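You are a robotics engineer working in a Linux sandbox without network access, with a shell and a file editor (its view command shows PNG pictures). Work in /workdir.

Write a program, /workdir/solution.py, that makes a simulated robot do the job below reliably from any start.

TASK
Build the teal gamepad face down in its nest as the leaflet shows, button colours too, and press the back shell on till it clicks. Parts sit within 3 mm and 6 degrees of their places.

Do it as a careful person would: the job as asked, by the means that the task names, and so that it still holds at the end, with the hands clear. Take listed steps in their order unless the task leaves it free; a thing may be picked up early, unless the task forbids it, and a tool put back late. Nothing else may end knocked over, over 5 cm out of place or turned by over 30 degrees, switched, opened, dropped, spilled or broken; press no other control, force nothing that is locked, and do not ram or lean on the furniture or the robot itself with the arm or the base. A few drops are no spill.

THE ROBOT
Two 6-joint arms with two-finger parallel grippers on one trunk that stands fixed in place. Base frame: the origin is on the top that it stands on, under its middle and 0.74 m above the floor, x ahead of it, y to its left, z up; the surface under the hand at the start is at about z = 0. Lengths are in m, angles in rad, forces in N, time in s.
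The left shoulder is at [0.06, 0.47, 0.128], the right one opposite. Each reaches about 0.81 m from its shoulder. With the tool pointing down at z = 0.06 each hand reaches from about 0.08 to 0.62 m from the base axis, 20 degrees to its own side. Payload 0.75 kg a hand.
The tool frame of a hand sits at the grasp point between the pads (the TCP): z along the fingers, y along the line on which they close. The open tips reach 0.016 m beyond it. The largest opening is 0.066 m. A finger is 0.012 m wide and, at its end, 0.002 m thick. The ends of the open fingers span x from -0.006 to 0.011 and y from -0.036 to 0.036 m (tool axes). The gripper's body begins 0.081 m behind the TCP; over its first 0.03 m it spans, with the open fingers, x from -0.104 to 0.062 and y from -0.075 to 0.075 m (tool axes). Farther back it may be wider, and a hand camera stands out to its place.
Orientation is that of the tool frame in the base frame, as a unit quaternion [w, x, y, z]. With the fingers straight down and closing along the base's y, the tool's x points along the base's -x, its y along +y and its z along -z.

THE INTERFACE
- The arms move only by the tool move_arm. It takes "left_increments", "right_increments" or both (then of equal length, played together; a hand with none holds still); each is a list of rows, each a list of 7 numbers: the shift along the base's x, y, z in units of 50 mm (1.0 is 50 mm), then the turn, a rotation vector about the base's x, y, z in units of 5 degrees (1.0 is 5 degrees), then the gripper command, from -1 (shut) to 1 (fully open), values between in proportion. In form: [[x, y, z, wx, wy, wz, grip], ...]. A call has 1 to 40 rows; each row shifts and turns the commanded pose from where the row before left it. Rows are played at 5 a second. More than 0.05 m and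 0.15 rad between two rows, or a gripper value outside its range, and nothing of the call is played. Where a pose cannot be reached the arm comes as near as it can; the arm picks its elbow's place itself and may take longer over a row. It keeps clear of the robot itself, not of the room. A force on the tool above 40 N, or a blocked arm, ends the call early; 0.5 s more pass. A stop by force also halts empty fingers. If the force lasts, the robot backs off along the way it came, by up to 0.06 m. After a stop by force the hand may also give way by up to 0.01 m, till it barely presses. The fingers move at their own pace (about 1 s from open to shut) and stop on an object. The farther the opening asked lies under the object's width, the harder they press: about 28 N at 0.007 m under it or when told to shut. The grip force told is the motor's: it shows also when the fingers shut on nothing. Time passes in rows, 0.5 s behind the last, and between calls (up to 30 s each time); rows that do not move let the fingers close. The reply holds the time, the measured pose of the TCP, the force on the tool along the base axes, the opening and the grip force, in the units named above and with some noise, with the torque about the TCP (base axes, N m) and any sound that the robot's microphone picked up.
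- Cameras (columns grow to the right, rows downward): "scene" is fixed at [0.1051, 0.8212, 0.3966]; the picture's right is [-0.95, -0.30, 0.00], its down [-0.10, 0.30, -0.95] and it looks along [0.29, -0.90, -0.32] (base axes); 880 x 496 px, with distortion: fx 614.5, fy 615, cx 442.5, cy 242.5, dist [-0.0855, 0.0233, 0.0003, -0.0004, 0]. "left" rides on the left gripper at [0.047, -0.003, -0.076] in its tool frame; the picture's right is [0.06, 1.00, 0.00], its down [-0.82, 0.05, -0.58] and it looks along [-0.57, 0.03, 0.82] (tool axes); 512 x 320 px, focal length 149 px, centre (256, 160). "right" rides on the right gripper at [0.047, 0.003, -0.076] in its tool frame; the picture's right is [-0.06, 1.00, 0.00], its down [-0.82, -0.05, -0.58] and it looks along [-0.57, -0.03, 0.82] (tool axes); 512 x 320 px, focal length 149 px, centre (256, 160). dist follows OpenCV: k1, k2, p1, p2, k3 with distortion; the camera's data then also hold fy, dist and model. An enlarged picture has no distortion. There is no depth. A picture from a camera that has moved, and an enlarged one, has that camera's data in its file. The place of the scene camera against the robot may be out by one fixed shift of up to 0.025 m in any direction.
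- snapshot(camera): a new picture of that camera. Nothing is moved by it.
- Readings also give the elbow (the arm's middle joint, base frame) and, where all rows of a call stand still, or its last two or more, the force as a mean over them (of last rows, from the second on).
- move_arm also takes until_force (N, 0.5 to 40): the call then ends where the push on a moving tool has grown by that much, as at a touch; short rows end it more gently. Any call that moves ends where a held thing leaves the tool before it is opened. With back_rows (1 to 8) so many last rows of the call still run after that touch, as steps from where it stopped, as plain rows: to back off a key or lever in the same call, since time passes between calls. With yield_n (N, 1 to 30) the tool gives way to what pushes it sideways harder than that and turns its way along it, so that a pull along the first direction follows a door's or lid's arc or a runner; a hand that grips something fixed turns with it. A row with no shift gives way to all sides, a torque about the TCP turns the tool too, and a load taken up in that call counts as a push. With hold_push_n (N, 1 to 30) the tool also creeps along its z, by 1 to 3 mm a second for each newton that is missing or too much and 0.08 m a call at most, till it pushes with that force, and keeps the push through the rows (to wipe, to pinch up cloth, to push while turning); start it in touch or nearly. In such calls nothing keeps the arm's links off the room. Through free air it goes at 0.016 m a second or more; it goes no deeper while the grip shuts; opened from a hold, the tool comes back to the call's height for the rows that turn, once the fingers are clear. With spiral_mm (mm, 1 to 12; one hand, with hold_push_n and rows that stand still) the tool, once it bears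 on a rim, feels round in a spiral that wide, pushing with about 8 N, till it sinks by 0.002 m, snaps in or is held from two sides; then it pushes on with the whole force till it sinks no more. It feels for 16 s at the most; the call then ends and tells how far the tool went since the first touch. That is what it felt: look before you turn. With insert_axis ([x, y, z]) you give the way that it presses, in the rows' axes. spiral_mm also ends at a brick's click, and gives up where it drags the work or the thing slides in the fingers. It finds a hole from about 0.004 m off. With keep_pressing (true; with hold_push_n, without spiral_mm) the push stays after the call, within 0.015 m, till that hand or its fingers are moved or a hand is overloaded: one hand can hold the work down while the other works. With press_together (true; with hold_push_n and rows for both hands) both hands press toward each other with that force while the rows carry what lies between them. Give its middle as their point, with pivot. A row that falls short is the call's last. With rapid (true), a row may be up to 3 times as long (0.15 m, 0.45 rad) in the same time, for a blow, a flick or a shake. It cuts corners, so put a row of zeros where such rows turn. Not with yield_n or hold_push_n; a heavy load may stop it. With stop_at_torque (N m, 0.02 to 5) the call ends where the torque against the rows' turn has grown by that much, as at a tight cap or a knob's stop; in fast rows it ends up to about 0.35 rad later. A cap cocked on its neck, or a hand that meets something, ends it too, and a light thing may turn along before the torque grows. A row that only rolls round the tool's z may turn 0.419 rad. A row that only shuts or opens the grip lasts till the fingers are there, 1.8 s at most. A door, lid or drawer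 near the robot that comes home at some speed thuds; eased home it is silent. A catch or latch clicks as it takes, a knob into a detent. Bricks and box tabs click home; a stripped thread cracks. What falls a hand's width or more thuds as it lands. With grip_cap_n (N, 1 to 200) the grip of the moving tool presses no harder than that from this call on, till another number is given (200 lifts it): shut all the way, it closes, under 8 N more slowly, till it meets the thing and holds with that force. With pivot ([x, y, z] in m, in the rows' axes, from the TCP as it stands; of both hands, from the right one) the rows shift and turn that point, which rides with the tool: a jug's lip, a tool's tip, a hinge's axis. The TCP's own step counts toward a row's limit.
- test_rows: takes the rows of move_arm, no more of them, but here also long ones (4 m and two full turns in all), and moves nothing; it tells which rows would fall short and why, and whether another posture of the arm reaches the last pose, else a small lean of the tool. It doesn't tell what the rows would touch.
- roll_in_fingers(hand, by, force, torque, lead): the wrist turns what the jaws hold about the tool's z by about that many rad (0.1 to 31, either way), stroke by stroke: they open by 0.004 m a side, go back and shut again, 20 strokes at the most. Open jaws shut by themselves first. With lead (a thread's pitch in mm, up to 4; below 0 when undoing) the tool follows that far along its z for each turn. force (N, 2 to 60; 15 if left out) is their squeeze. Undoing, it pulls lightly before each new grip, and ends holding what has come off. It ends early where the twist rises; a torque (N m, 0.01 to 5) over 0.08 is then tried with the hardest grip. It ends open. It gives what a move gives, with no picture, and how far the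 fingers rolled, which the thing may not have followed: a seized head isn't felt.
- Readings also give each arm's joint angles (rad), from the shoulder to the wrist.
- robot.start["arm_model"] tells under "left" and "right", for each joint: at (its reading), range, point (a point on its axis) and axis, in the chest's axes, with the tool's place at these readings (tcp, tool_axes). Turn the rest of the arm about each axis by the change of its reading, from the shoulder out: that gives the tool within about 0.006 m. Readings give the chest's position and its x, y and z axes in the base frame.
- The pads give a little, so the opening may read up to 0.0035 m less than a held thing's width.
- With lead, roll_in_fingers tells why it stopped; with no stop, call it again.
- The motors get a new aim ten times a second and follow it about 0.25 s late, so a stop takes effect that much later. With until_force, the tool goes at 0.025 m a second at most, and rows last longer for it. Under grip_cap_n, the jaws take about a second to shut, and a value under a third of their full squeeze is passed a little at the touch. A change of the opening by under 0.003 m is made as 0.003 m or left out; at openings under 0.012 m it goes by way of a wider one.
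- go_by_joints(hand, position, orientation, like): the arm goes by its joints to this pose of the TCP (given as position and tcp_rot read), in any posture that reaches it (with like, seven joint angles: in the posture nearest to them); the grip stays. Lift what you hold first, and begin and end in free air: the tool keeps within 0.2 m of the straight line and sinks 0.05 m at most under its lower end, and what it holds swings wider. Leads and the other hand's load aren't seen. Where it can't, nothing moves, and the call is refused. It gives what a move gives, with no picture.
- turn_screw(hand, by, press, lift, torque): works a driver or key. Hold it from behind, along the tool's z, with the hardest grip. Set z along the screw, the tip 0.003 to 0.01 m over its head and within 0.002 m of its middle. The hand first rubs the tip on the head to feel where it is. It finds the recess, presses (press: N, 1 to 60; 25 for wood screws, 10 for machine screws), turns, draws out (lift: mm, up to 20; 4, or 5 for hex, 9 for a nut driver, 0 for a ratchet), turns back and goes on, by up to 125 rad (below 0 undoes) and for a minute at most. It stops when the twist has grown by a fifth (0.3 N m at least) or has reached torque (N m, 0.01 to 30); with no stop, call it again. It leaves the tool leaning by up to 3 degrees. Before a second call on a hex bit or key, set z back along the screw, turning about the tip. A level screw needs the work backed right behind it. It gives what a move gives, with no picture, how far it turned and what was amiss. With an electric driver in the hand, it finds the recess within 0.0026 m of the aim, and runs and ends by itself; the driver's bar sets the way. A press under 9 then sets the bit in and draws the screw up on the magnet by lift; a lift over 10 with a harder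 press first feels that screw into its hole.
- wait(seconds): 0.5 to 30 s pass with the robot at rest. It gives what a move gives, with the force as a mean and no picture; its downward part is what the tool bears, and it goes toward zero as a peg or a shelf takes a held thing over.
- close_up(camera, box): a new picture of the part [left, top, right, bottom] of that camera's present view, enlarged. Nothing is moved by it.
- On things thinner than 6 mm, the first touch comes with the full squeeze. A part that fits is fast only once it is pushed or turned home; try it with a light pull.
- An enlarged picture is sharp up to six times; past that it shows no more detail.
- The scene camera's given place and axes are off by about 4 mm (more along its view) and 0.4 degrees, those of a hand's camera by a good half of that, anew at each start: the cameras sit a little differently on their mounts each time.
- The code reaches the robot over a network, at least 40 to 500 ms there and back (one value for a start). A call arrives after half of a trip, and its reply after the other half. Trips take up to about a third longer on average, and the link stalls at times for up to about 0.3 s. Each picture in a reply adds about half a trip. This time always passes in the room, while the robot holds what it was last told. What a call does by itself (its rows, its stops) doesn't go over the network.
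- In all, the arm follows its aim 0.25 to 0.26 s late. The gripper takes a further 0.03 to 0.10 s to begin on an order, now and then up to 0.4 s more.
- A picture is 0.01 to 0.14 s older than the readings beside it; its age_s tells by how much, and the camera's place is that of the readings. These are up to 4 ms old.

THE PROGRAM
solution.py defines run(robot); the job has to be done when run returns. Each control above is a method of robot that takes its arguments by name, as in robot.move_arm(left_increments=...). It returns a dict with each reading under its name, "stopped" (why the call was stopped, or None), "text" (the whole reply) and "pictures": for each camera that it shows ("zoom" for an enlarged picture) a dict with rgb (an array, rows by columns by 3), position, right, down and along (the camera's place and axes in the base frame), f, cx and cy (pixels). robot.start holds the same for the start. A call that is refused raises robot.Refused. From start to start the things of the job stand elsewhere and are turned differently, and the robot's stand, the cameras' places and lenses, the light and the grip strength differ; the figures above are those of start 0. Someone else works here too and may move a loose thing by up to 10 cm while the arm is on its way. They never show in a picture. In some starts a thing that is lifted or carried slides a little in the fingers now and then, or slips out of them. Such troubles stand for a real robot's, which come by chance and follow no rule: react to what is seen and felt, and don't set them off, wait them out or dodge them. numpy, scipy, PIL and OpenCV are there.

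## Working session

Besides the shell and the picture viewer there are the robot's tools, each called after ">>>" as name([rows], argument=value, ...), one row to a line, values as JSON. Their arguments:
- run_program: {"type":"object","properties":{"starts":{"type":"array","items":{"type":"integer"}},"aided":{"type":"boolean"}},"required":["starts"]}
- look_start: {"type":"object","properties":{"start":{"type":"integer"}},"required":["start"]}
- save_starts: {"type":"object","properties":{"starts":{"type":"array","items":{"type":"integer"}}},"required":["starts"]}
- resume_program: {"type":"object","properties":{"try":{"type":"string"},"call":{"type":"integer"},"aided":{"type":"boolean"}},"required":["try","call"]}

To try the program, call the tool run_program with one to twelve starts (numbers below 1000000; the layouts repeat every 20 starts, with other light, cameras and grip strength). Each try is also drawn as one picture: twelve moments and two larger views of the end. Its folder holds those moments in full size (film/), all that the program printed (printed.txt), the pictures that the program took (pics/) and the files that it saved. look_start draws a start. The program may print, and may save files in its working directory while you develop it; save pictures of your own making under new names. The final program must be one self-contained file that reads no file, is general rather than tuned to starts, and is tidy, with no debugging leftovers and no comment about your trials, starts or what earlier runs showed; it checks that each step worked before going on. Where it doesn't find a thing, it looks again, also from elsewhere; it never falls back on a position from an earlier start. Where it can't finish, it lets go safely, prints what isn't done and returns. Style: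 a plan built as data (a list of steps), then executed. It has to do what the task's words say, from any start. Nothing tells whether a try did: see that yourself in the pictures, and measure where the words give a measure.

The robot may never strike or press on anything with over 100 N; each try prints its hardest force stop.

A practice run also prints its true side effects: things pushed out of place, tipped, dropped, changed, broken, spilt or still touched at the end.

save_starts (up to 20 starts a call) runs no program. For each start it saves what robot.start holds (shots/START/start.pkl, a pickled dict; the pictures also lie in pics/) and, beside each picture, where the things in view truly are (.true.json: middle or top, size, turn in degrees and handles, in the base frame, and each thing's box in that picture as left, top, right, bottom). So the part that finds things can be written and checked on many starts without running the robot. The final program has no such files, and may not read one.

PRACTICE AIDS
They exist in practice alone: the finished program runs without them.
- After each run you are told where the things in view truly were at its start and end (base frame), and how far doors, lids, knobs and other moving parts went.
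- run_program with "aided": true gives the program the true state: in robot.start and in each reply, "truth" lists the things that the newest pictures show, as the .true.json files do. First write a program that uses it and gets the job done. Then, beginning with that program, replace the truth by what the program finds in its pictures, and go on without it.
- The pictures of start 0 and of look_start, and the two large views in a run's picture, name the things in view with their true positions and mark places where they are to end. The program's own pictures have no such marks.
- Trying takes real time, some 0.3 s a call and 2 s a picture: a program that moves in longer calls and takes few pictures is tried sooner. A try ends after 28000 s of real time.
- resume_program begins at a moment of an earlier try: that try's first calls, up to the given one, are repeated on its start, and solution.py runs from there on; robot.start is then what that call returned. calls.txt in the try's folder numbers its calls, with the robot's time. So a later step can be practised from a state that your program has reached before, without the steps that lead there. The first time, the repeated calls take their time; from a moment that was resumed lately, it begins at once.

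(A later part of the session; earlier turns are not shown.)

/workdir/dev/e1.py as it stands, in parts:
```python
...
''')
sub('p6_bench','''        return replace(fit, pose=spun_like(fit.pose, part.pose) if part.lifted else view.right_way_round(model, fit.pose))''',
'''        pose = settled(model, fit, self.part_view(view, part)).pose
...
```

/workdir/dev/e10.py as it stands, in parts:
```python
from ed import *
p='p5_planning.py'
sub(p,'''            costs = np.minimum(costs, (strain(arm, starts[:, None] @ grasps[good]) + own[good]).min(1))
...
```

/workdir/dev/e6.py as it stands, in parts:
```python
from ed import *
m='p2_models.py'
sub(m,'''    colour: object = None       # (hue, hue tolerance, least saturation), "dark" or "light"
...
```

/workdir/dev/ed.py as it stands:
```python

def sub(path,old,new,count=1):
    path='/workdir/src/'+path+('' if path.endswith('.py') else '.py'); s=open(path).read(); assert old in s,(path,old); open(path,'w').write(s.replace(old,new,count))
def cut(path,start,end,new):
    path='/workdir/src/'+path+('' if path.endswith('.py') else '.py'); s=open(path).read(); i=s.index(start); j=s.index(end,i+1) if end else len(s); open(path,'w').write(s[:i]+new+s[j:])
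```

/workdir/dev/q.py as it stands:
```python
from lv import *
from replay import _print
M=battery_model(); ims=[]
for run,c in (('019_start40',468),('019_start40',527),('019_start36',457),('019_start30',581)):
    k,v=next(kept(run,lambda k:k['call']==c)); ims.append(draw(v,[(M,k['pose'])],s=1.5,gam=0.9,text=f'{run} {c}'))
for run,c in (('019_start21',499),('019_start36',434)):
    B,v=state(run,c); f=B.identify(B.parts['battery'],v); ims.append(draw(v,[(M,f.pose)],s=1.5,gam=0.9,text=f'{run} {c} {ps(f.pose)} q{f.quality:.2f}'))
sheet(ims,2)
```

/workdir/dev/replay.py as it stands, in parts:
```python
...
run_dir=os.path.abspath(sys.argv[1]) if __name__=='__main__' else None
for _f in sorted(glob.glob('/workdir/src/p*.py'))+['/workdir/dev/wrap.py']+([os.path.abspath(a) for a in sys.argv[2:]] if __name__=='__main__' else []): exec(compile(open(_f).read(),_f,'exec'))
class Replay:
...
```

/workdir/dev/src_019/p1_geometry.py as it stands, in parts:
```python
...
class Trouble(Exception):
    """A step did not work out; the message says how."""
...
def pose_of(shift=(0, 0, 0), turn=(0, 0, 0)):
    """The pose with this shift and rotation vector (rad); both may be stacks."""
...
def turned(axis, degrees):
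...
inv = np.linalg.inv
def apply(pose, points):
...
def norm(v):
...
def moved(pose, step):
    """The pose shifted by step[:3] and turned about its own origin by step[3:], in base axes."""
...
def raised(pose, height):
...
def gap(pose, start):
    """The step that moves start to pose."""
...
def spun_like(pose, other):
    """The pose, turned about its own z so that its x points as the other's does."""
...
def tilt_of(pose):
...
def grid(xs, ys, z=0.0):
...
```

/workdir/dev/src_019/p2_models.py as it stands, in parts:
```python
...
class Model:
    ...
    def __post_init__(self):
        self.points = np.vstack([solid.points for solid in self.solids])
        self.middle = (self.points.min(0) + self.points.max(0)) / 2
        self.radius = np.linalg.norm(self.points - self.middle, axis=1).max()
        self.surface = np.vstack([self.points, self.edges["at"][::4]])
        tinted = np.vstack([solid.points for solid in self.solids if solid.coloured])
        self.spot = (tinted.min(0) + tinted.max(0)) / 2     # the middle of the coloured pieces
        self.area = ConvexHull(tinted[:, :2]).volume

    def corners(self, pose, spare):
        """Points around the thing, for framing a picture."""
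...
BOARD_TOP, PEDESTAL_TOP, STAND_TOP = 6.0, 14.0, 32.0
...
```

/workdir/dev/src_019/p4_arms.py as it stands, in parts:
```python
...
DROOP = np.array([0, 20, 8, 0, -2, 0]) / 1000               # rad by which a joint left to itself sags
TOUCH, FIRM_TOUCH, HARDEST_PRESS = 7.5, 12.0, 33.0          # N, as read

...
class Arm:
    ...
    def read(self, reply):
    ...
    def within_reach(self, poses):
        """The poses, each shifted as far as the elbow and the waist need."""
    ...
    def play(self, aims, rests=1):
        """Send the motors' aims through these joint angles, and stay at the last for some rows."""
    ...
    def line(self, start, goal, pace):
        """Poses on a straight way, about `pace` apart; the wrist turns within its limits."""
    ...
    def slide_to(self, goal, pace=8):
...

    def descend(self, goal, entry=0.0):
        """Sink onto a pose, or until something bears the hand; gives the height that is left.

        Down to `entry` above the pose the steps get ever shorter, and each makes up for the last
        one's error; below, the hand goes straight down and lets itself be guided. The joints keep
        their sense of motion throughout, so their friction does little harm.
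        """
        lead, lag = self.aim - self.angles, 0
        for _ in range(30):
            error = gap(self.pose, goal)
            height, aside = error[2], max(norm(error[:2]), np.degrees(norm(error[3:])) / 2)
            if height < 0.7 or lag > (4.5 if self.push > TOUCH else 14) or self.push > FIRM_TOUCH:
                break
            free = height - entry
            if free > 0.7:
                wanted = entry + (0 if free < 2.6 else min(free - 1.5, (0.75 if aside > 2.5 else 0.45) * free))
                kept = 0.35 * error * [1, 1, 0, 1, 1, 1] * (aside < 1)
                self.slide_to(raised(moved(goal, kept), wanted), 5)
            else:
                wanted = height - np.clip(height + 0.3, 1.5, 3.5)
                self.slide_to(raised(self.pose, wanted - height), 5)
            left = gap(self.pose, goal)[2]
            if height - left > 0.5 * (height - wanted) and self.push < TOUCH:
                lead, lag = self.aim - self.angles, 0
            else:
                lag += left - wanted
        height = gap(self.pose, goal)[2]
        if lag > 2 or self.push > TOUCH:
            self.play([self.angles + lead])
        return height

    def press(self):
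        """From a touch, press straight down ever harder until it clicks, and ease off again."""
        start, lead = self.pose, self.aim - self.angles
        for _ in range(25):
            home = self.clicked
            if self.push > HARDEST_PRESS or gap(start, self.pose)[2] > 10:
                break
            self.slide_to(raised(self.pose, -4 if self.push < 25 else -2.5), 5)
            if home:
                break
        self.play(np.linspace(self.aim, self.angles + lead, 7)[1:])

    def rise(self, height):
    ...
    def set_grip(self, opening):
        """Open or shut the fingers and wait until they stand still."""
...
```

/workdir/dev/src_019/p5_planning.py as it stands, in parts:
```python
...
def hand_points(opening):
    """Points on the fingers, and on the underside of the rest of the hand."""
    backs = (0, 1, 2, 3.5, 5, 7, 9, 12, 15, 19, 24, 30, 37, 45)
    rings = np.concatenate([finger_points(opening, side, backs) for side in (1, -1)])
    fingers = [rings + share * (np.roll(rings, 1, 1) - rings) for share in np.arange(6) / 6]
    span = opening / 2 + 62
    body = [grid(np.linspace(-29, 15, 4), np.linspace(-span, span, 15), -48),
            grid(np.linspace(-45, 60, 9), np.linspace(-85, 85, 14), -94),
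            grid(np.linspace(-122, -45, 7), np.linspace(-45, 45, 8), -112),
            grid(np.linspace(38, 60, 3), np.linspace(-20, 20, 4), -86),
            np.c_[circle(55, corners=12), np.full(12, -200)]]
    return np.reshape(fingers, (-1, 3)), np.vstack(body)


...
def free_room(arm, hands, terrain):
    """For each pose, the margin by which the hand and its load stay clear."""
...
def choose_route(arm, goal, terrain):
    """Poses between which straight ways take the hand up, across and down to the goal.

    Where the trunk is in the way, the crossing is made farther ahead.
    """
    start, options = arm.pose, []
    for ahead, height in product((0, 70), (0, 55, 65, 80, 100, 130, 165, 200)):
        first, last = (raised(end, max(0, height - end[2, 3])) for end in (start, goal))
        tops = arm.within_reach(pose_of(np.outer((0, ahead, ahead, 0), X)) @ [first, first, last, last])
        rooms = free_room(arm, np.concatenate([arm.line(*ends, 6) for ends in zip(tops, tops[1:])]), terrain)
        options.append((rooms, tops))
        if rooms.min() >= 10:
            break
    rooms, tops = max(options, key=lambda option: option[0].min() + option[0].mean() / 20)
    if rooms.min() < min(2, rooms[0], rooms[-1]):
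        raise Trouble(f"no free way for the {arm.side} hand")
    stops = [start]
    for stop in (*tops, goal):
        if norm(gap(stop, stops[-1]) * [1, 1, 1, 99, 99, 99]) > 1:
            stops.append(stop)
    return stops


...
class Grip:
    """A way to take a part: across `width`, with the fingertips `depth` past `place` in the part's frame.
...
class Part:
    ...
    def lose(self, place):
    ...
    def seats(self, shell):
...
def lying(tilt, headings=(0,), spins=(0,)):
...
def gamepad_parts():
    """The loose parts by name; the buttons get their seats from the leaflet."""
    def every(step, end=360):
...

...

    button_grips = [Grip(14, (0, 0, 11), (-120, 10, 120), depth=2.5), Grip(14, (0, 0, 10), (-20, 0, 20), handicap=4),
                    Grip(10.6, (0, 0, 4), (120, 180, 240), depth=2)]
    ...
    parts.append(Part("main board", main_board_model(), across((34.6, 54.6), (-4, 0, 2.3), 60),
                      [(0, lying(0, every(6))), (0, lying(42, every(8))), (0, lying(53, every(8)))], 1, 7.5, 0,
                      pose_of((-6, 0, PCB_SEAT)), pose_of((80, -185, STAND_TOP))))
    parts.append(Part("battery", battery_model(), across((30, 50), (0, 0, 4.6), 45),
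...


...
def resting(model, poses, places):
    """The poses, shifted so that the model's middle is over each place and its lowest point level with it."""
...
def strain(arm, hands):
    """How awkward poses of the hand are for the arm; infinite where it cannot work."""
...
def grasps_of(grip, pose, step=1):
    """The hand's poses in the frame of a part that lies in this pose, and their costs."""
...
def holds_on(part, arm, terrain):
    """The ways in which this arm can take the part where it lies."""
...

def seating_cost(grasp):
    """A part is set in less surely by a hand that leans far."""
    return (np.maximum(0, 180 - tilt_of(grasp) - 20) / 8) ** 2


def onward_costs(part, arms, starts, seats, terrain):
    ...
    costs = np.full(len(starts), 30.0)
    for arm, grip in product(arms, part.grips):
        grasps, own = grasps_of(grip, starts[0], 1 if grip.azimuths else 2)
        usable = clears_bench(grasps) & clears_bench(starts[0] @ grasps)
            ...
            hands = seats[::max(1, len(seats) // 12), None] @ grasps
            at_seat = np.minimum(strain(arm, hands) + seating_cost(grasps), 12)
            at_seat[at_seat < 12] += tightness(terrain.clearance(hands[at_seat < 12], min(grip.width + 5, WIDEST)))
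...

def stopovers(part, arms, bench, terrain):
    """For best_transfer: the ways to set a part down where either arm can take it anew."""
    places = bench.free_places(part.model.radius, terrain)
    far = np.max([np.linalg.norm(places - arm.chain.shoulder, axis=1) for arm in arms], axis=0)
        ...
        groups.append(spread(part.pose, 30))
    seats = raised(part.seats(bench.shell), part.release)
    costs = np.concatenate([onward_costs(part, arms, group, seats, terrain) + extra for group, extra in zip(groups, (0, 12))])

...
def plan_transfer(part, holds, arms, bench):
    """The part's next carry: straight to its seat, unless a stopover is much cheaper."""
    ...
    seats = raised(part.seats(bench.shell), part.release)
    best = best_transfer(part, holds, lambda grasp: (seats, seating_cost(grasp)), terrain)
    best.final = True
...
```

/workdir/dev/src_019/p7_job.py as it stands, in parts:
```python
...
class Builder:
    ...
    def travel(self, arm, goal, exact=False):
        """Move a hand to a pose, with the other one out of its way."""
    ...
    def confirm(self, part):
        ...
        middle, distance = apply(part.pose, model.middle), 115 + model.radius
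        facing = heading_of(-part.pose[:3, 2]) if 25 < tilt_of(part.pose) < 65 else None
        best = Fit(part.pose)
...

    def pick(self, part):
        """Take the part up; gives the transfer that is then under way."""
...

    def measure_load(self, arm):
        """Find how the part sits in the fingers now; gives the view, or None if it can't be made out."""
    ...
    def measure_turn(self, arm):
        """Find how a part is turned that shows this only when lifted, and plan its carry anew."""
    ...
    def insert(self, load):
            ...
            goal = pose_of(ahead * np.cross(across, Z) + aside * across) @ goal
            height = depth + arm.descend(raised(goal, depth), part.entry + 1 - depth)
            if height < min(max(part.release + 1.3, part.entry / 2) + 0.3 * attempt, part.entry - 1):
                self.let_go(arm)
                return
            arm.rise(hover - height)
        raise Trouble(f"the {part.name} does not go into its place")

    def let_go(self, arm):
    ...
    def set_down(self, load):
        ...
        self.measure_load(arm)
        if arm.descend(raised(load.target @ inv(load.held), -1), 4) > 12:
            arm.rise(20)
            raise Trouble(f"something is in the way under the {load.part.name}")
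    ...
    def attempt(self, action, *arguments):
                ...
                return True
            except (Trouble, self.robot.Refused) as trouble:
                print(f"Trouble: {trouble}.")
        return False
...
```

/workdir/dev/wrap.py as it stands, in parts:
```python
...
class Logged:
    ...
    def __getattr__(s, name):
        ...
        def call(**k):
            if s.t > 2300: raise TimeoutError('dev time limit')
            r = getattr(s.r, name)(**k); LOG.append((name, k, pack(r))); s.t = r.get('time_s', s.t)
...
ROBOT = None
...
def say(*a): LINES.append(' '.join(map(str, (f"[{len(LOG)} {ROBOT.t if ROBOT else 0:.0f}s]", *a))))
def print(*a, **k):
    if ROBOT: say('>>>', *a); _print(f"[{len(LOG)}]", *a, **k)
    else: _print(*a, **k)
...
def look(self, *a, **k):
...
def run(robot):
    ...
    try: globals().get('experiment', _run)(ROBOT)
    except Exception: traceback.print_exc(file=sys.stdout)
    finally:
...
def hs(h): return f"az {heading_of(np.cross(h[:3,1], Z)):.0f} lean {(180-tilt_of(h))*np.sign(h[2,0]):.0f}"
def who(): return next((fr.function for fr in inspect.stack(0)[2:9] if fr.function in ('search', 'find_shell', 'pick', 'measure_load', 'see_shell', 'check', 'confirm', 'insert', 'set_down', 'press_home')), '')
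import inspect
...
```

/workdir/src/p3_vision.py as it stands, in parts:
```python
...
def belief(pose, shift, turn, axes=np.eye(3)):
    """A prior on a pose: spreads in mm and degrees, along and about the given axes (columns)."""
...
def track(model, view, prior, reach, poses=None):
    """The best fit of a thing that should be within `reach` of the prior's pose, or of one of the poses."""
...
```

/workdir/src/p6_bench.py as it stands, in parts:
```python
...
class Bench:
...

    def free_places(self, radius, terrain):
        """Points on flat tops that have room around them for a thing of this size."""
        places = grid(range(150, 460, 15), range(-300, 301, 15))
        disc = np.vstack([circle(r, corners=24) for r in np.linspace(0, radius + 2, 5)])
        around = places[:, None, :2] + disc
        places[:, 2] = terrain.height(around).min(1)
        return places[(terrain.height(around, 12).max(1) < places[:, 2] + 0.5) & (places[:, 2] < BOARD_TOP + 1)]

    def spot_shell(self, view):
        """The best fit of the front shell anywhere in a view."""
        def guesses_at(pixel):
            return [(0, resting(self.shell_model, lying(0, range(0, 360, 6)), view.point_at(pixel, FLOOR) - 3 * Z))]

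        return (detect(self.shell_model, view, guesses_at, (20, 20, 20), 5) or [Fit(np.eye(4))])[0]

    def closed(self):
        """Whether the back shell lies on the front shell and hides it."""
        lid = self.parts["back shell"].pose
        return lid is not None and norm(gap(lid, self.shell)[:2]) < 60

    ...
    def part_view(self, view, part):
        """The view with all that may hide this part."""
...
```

View /workdir/v/a.png

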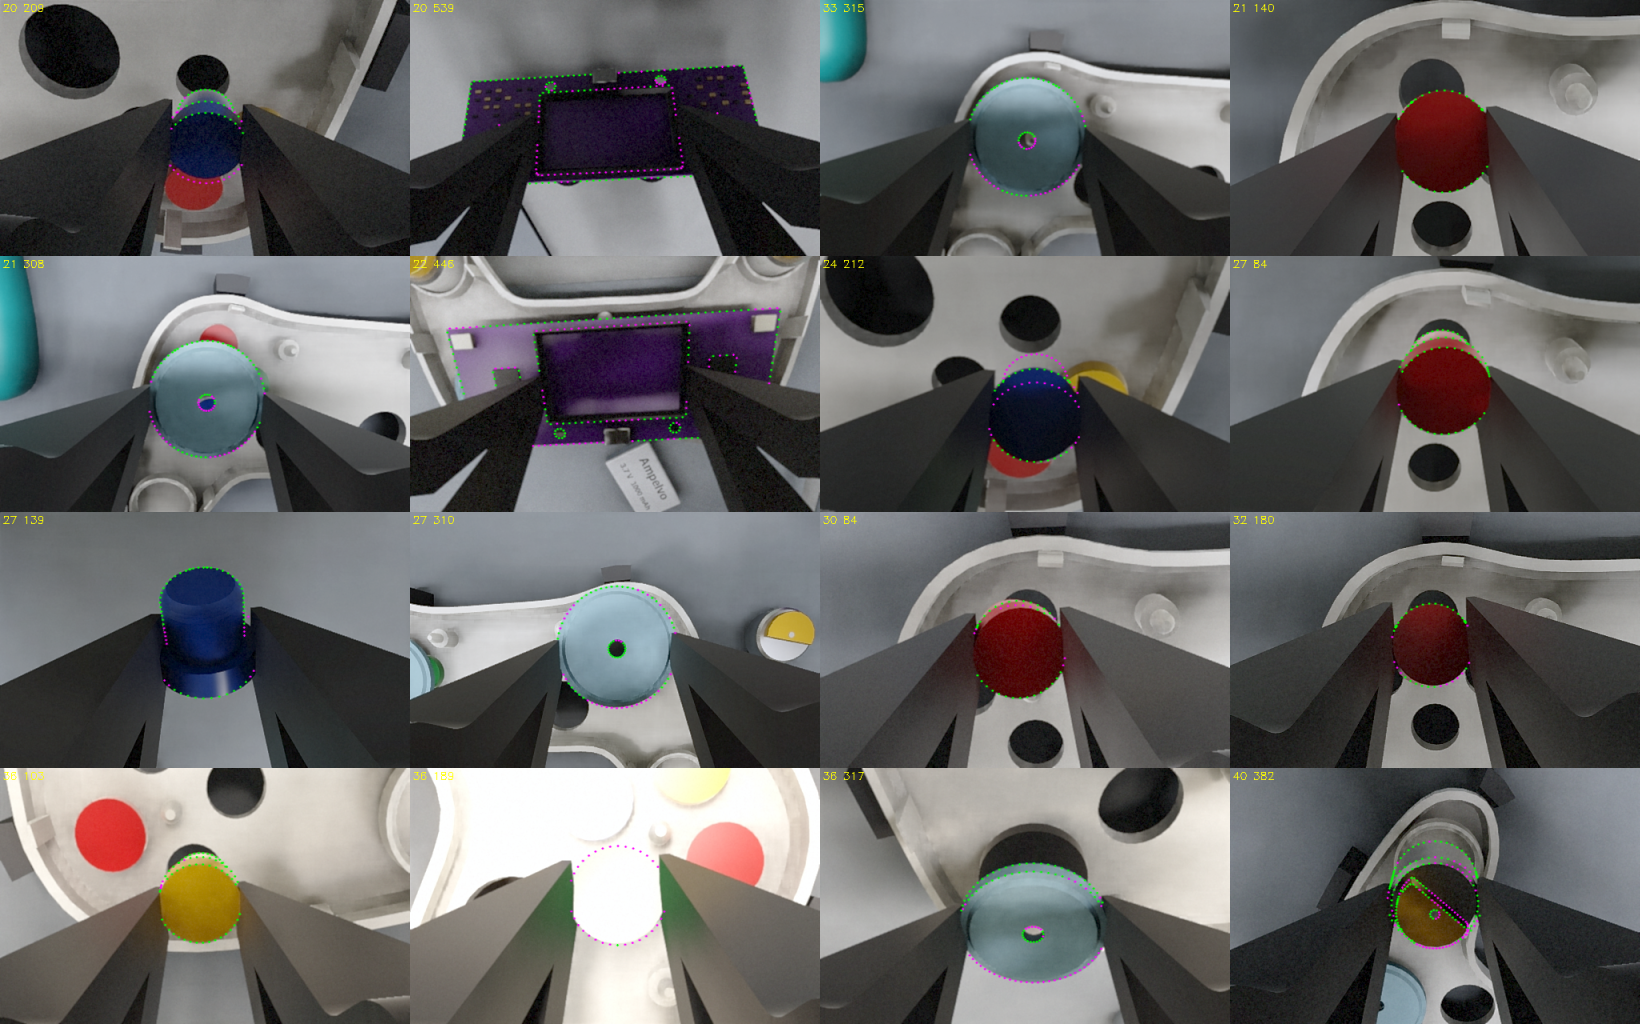

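```bash
cd /workdir/dev; cat > e2.py <<'E'
from ed import *
# hand model
sub('p5_planning','''    span = opening / 2 + 62
    body = [grid(np.linspace(-29, 15, 4), np.linspace(-span, span, 15), -48),
            grid(np.linspace(-45, 60, 9), np.linspace(-85, 85, 14), -94),
            grid(np.linspace(-122, -45, 7), np.linspace(-45, 45, 8), -112),
            grid(np.linspace(38, 60, 3), np.linspace(-20, 20, 4), -86),
''','''    across = np.linspace(-1, 1, 11) * (opening / 2 + 28)
    body = [grid(np.linspace(-23, 24, 5), across, -50), grid(np.linspace(-29, 30, 6), across, -62),
            grid(np.linspace(-30, 30, 6), np.linspace(-78, 78, 14), -94),
            grid(np.linspace(-122, -35, 8), np.linspace(-45, 45, 8), -110),
            grid(np.linspace(30, 60, 4), np.linspace(-16, 16, 4), -86),
''')
sub('p5_planning','''        rooms = free_room(arm, np.concatenate([arm.line(*ends, 6) for ends in zip(tops, tops[1:])]), terrain)
''','''        crossing = np.concatenate([arm.line(*ends, 6) for ends in zip(tops, tops[1:])])
        rooms = free_room(arm, raised(crossing, -SAG), terrain)
''')
sub('p4_arms','''TOUCH, FIRM_TOUCH, HARDEST_PRESS = 7.5, 12.0, 33.0          # N, as read''','''SAG = 10.0                          # mm by which the hand may pass under its path in a quick move
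TOUCH, FIRM_TOUCH, HARDEST_PRESS = 7.5, 10.5, 33.0          # N, as read''')
sub('p5_planning','''def seating_cost(grasp):
    """A part is set in less surely by a hand that leans far."""
    return (np.maximum(0, 180 - tilt_of(grasp) - 20) / 8) ** 2
''','''def seating_cost(part, grasp):
    """A part is set in less surely by a hand that leans far, or whose camera can't see how a small part leans."""
    blind = np.clip(grasp[..., 2, 0] * 12, 0, 3) * (part.model.radius < 20)
    return (np.maximum(0, 180 - tilt_of(grasp) - 20) / 8) ** 2 + blind
''')
sub('p5_planning','strain(arm, hands) + seating_cost(grasps)','strain(arm, hands) + seating_cost(part, grasps)')
sub('p5_planning','(seats, seating_cost(grasp))','(seats, seating_cost(part, grasp))')
sub('p5_planning','Grip(14, (0, 0, 11), (-120, 10, 120), depth=2.5)','Grip(14, (0, 0, 11), (-120, -5, 120), depth=2.5)')
sub('p5_planning','''                      [(0, lying(0, every(6))), (0, lying(42, every(8))), (0, lying(53, every(8)))], 1, 7.5, 0,
''','''                      [(tilt / 4000, lying(tilt, every(8))) for tilt in (0, 42, 53, 66, 80)], 1, 7.5, 0,
''')
cut('p5_planning','''    places = bench.free_places(part.model.radius, terrain)''','''    seats = raised(part.seats(bench.shell), part.release)
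    costs = np.concatenate''','''    places = grid(range(150, 460, 15), range(-300, 301, 15))
    far = np.max([np.linalg.norm(places - arm.chain.shoulder, axis=1) for arm in arms], axis=0)
    places = places[np.argsort(far + 3 * np.maximum(0, 200 - places[:, 0]))]

    def spread(pose, step):
        """Poses, turned as this one is but for their heading, in which the part has a flat top to itself."""
        poses = resting(part.model, turned(Z, np.arange(0, 360, step)) @ pose, np.zeros(3))
        outlines = (part.model.footing @ poses[:, :3, :3].swapaxes(1, 2) + poses[:, None, :3, 3]) + places[:, None, None]
        grounds = terrain.height(outlines).min(-1)
        free = (terrain.height(outlines, 12).max(-1) < grounds + 0.5) & (grounds < BOARD_TOP + 1)
        chosen = np.isin(np.arange(len(places)), np.flatnonzero(free.any(1))[:42:3])
        return (pose_of(places[:, None] + grounds[..., None] * Z) @ poses)[free & chosen[:, None]]

    groups = [spread(bench.shell, 15) if part.stand is None else bench.shell @ part.stand @ turned(Z, [0, 180])]
    if part.pose is not None and tilt_of(part.pose) > 30:
        groups.append(spread(part.pose, 30))
''')
sub('p5_planning','''    for arm, grip in product(arms, part.grips):
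        grasps, own = grasps_of(grip, starts[0]''','''    for arm, grip in product(arms, part.grips if len(starts) else []):
        grasps, own = grasps_of(grip, starts[0]''')
sub('p2_models','''        tinted = np.vstack(''','''        self.footing = np.vstack([self.middle + (self.points[::len(self.points) // 40 + 1] - self.middle) * k for k in (0.3, 0.65, 1)])
        tinted = np.vstack(''')
cut('p6_bench','    def free_places(','    def spot_shell(','')

# descent
cut('p4_arms','    def descend(','    def press(','''    def descend(self, goal, entry=0.0):
        """Sink onto a pose, or until something bears the hand; gives the height that is left.

        Down to `entry` above the pose the steps get ever shorter, and each makes up for the last
        one's error; below, the hand goes straight down and lets itself be guided. The joints keep
        their sense of motion throughout, so their friction does little harm.
        """
        lead, lag, level = self.aim - self.angles, 0, entry + 1.5 * (entry > 0)
        for _ in range(30):
            error = gap(self.pose, goal)
            height, aside = error[2], max(norm(error[:2]), np.degrees(norm(error[3:])) / 2)
            if height < 0.7 or lag > (4 if self.push > TOUCH else 14) or self.push > FIRM_TOUCH:
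                break
            free = height - level
            if free > 0.7:
                wanted = level + (0 if free < 2.6 else min(free - 1.5, (0.75 if aside > 2.5 else 0.45) * free))
                kept = 0.35 * error * [1, 1, 0, 1, 1, 1] * (aside < 1)
                self.slide_to(raised(moved(goal, kept), wanted), 5)
            elif aside > 0.9 and height > entry and self.push < TOUCH:
                wanted = height - 0.8
                self.slide_to(raised(goal, wanted), 5)
            else:
                wanted = height - np.clip(height + 0.3, 1.5, 3)
                self.slide_to(raised(self.pose, wanted - height), 5)
            left = gap(self.pose, goal)[2]
            if height - left > 0.5 * (height - wanted) and self.push < TOUCH:
                lead, lag = self.aim - self.angles, 0
            else:
                lag += left - wanted
        height = gap(self.pose, goal)[2]
        if lag > 2 or self.push > TOUCH:
            self.play([self.angles + lead])
        return height

''')

# job
cut('p7_job','    def pick(','    def measure_load(','''    def approach(self, part):
        """Plan the part's carry and bring the hand over it, planning anew if it lies otherwise than thought."""
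        bench, model = self.bench, part.model
        for _ in range(3):
            terrain = bench.terrain(without=part)
            holds = [replace(hold, cost=hold.cost + self.chance.uniform(0, 1.5 * self.setbacks))
                     for arm in self.arms for hold in holds_on(part, arm, terrain)]
            load = plan_transfer(part, holds, self.arms, bench)
            hand, arm = part.pose @ load.hold.grasp, load.hold.arm
            arm.grip = load.hold.opening
            self.travel(arm, raised(hand, apply(part.pose, model.points)[:, 2].max() + 20 - hand[2, 3]), exact=True)
            view = bench.part_view(arm.look(model.corners(part.pose, 10)), part)
            sway = 0.5 if abs(part.pose[2, 2]) > 0.9995 else 3
            fit = track(model, view, belief(part.pose, (4, 4, 1.5), (sway, sway, 3)), 7)
            if fit.quality < 0.5:
                raise Trouble(f"the {part.name} is no longer where it was")
            change, part.pose = gap(fit.pose @ load.hold.grasp, hand), fit.pose
            hand = part.pose @ load.hold.grasp
            if norm(change[:3]) < 6 and norm(change[3:]) < 0.1 and norm(gap(arm.within_reach(hand), hand)) < 1:
                return load
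        raise Trouble(f"the {part.name} can't be made out well enough to take it")

    def pick(self, part):
        """Take the part up; gives the transfer that is then under way."""
        load = self.approach(part)
        hold, arm = load.hold, load.hold.arm
        hand = part.pose @ hold.grasp
        if arm.descend(hand) > 2.5 or norm(gap(arm.pose, hand)[:2]) > 3.5:
            arm.rise(25)
            raise Trouble(f"the fingers do not get around the {part.name}")
        arm.set_grip(0)
        if not arm.holds(hold.width):
            arm.set_grip(hold.opening)
            arm.rise(30)
            raise Trouble(f"the fingers missed the {part.name}")
        planned = inv(hold.grasp)
        load.held = moved(planned, gap(inv(arm.pose) @ part.pose, planned) * [1, 0, 1, 0, 1, 0])
        arm.load = load
        part.lose(hand[:3, 3])
        self.draw_out(arm, 15 + part.entry)
        if part.lifted:
            self.measure_turn(arm)
        return arm.load

    def draw_out(self, arm, height):
        """Lift the load; one that is part way in its seat is first lined up with it, lest it hook the shell."""
        part, pose = arm.load.part, arm.pose @ arm.load.held
        seat = spun_like(self.bench.shell @ part.seat, pose)
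        offset = gap(pose, seat)
        if 1 < norm(offset[:2]) < 9 and offset[2] < part.entry + 3 and tilt_of(pose) < 20:
            arm.slide_to(raised(seat, max(offset[2] + 2, part.entry + 1)) @ inv(arm.load.held), 3)
        arm.rise(height)

''')
sub('p7_job','''            height = depth + arm.descend(raised(goal, depth), part.entry + 1 - depth)
            if height < min(max(part.release + 1.3, part.entry / 2) + 0.3 * attempt, part.entry - 1):
                self.let_go(arm)
                return
            arm.rise(hover - height)
''','''            height = depth + arm.descend(raised(goal, depth), part.entry + 0.8 - depth)
            if height < part.release + 0.6 + 0.25 * attempt:
                self.let_go(arm)
                return
            self.draw_out(arm, hover - height)
''')
sub('p7_job','''        if arm.descend(raised(load.target @ inv(load.held), -1), 4) > 12:
''','''        if arm.descend(raised(load.target @ inv(load.held), -1), 4) > 12 and self.setbacks < 3:
''')
sub('p7_job','25 < tilt_of(part.pose) < 65','25 < tilt_of(part.pose) < 100')
sub('p7_job','''            except (Trouble, self.robot.Refused) as trouble:
''','''            except Exception as trouble:
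''')
E
python3 e2.py; python3 - <<'E'
s=open('/workdir/dev/wrap.py').read()
s=s.replace("raise TimeoutError('dev time limit')","raise KeyboardInterrupt('dev time limit')").replace("except Exception: traceback.print_exc(file=sys.stdout)","except BaseException: traceback.print_exc(file=sys.stdout)")
s=s.replace("    if ROBOT: say('>>>', *a);","    if ROBOT and sys.exc_info()[0] and not isinstance(sys.exc_info()[1], Trouble): a = (*a, 'BUG', traceback.format_exc()[-700:])\n    if ROBOT: say('>>>', *a);")
s=s.replace("'find_shell', 'pick',","'find_shell', 'pick', 'approach',")
open('/workdir/dev/wrap.py','w').write(s)
E
sed -i 's/seating_cost(g)/seating_cost(part,g)/' q.py; (python3 t10.py 0 1 2 3 4 5 6 7 8 9 > /tmp/a.txt &  python3 t10.py 10 11 12 13 14 15 16 17 18 19 > /tmp/b.txt; wait); cat /tmp/a.txt /tmp/b.txt
```

```text
0 [351.  50.] 5s main bo: r8[-9,40] r1[-15,-15 c12 q1.0]
1 [351. -50.] 23s left mo: l36[25,25] l7[-55,35] l1[0,0 c8 q1.2]
2 [ 301. -100.] 3s 
3 [351. -50.] 15s 
4 [351.   0.] 4s 
5 [ 351. -100.] 18s left mo: r2[-6,10] r1[0,0 c8 q1.3]
6 [301.   0.] 4s 
7 [351. -50.] 22s blue bu: r28[-21,-21] l11[-49,30 c5 q1.3] | cross: l3[-15,-15] r2[-15,-15 c2 q1.6]
8 [351.   0.] 4s 
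9 [351. -50.] 16s 
10 [351. -50.] 20s cross: l3[-15,-15] r2[-15,-15 c2 q1.7]
11 [351. -50.] 21s cross: l3[-15,-15] r2[-15,-15 c2 q1.7]
12 [351. -50.] 20s green b: r30[6,6] r12[-49,30 c2 q1.5]
13 [301.  50.] 13s yellow : r11[-39,40] l2[-10,-10 c2 q1.7] | blue bu: r29[-1,-1] l10[-54,25 c6 q1.9] | left mo: l2[20,20] l1[0,0 c8 q1.8]
14 [301. -50.] 20s 
15 [ 301. -100.] 6s left mo: r9[-55,35] l1[0,0 c8 q1.0]
16 [ 351. -100.] 19s green b: r29[6,6] r11[-54,25 c1 q1.6]
17 [ 351. -100.] 14s 
18 [351. -50.] 15s 
19 [ 301. -100.] 7s cross: l3[-15,-15] r2[-15,-15 c2 q1.9]
```

```bash
cd /workdir; ls; ls runs; wc -l src/*; cat dev/build.sh; cat dev/t11.py
```

```text
dev
mont.py
pics
runs
shots
solution.py
src
start0
v
002_start0
003_start6
004_start6
005_start6
006_start6
007_start6
008_start0
009_start0
010_start6
011_start6
012_start6
013_start13
014_start0
014_start1
014_start7
015_start3
015_start8
016_start8
017_start8
018_start20
018_start23
018_start33
019_start21
019_start22
019_start24
019_start27
019_start29
019_start30
019_start32
019_start35
019_start36
019_start40
020_start0
   190 src/p1_geometry.py
   215 src/p2_models.py
   327 src/p3_vision.py
   260 src/p4_arms.py
   395 src/p5_planning.py
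   173 src/p6_bench.py
   463 src/p7_job.py
  2023 total
#!/bin/bash
# build.sh [experiment.py]  -> dev solution ; build.sh final -> clean solution
cd /workdir
if [ "$1" = final ]; then cat src/p*.py > solution.py; else cat src/p*.py dev/wrap.py $1 > solution.py; fi
python3 -m py_compile solution.py && rm -rf __pycache__
"""detector regression: t11.py RUN... ; confirm views and search views"""
from lv import *
from replay import _print
import re,time,json
def truth(run):
    s=int(run.split('start')[1])%20
    return json.load(open(f'/workdir/shots/{s}/pics/000_scene.true.json'))['things']
def step_at(run):
    out=[]
    for l in open(f'/workdir/runs/{run}/dev.txt'):
        m=re.match(r'\[(\d+) .*===== (.*)',l)
        if m: out.append((int(m[1]),m[2]))
    return lambda c:([n for k,n in out if k<c] or [None])[-1]
if __name__=='__main__':
  for run in sys.argv[2:]:
    at=step_at(run); t0=time.process_time(); out=[]
    for c,k in looks(run).items():
        if k['who']=='confirm' and sys.argv[1]=='c' and abs(k['shell'][0,3])<600:
            B,v=state(run,c); n=at(c); p=B.parts['back shell' if n=='press' else n]; mid=apply(p.pose,p.model.middle)
            f=[f for f in B.spot(p,v) if norm(apply(f.pose,p.model.middle)-mid)<15+p.model.radius]
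            out.append(f"{c}:{n[:3]}{n[-6:-4]}"+(f" {f[0].score:.2f} t{tilt_of(f[0].pose):.0f}" if f else ' -'))
        if k['who']=='search' and sys.argv[1]=='s' and c<80:
            B,v=state(run,c); T=truth(run)
            for p in {p.model:p for p in B.parts.values() if not p.seated}.values():
                for f in B.spot(p,v):
                    if f.score>.45:
                        mid=apply(f.pose,p.model.middle); w=p.name.split()[-1]; w={'button':p.name.split()[0]+' pad','pad':'contact','board':'main','shell':'back'}.get(w,w)
                        d=min([norm((mid-np.array(t['centre'])*1000)[:2]) for t in T if w in t['name']] or [999])
                        out.append(f"{p.name[:3] if 'butt' in p.name else p.name.split()[-1][:3]}{f.score*100:.0f}"+('' if d<15 else f'!FALSE({c},{mid.round()})'))
    _print(run,f'{time.process_time()-t0:.0f}s',' | '.join(out) if sys.argv[1]=='c' else ' '.join(sorted(out)),flush=True)
```

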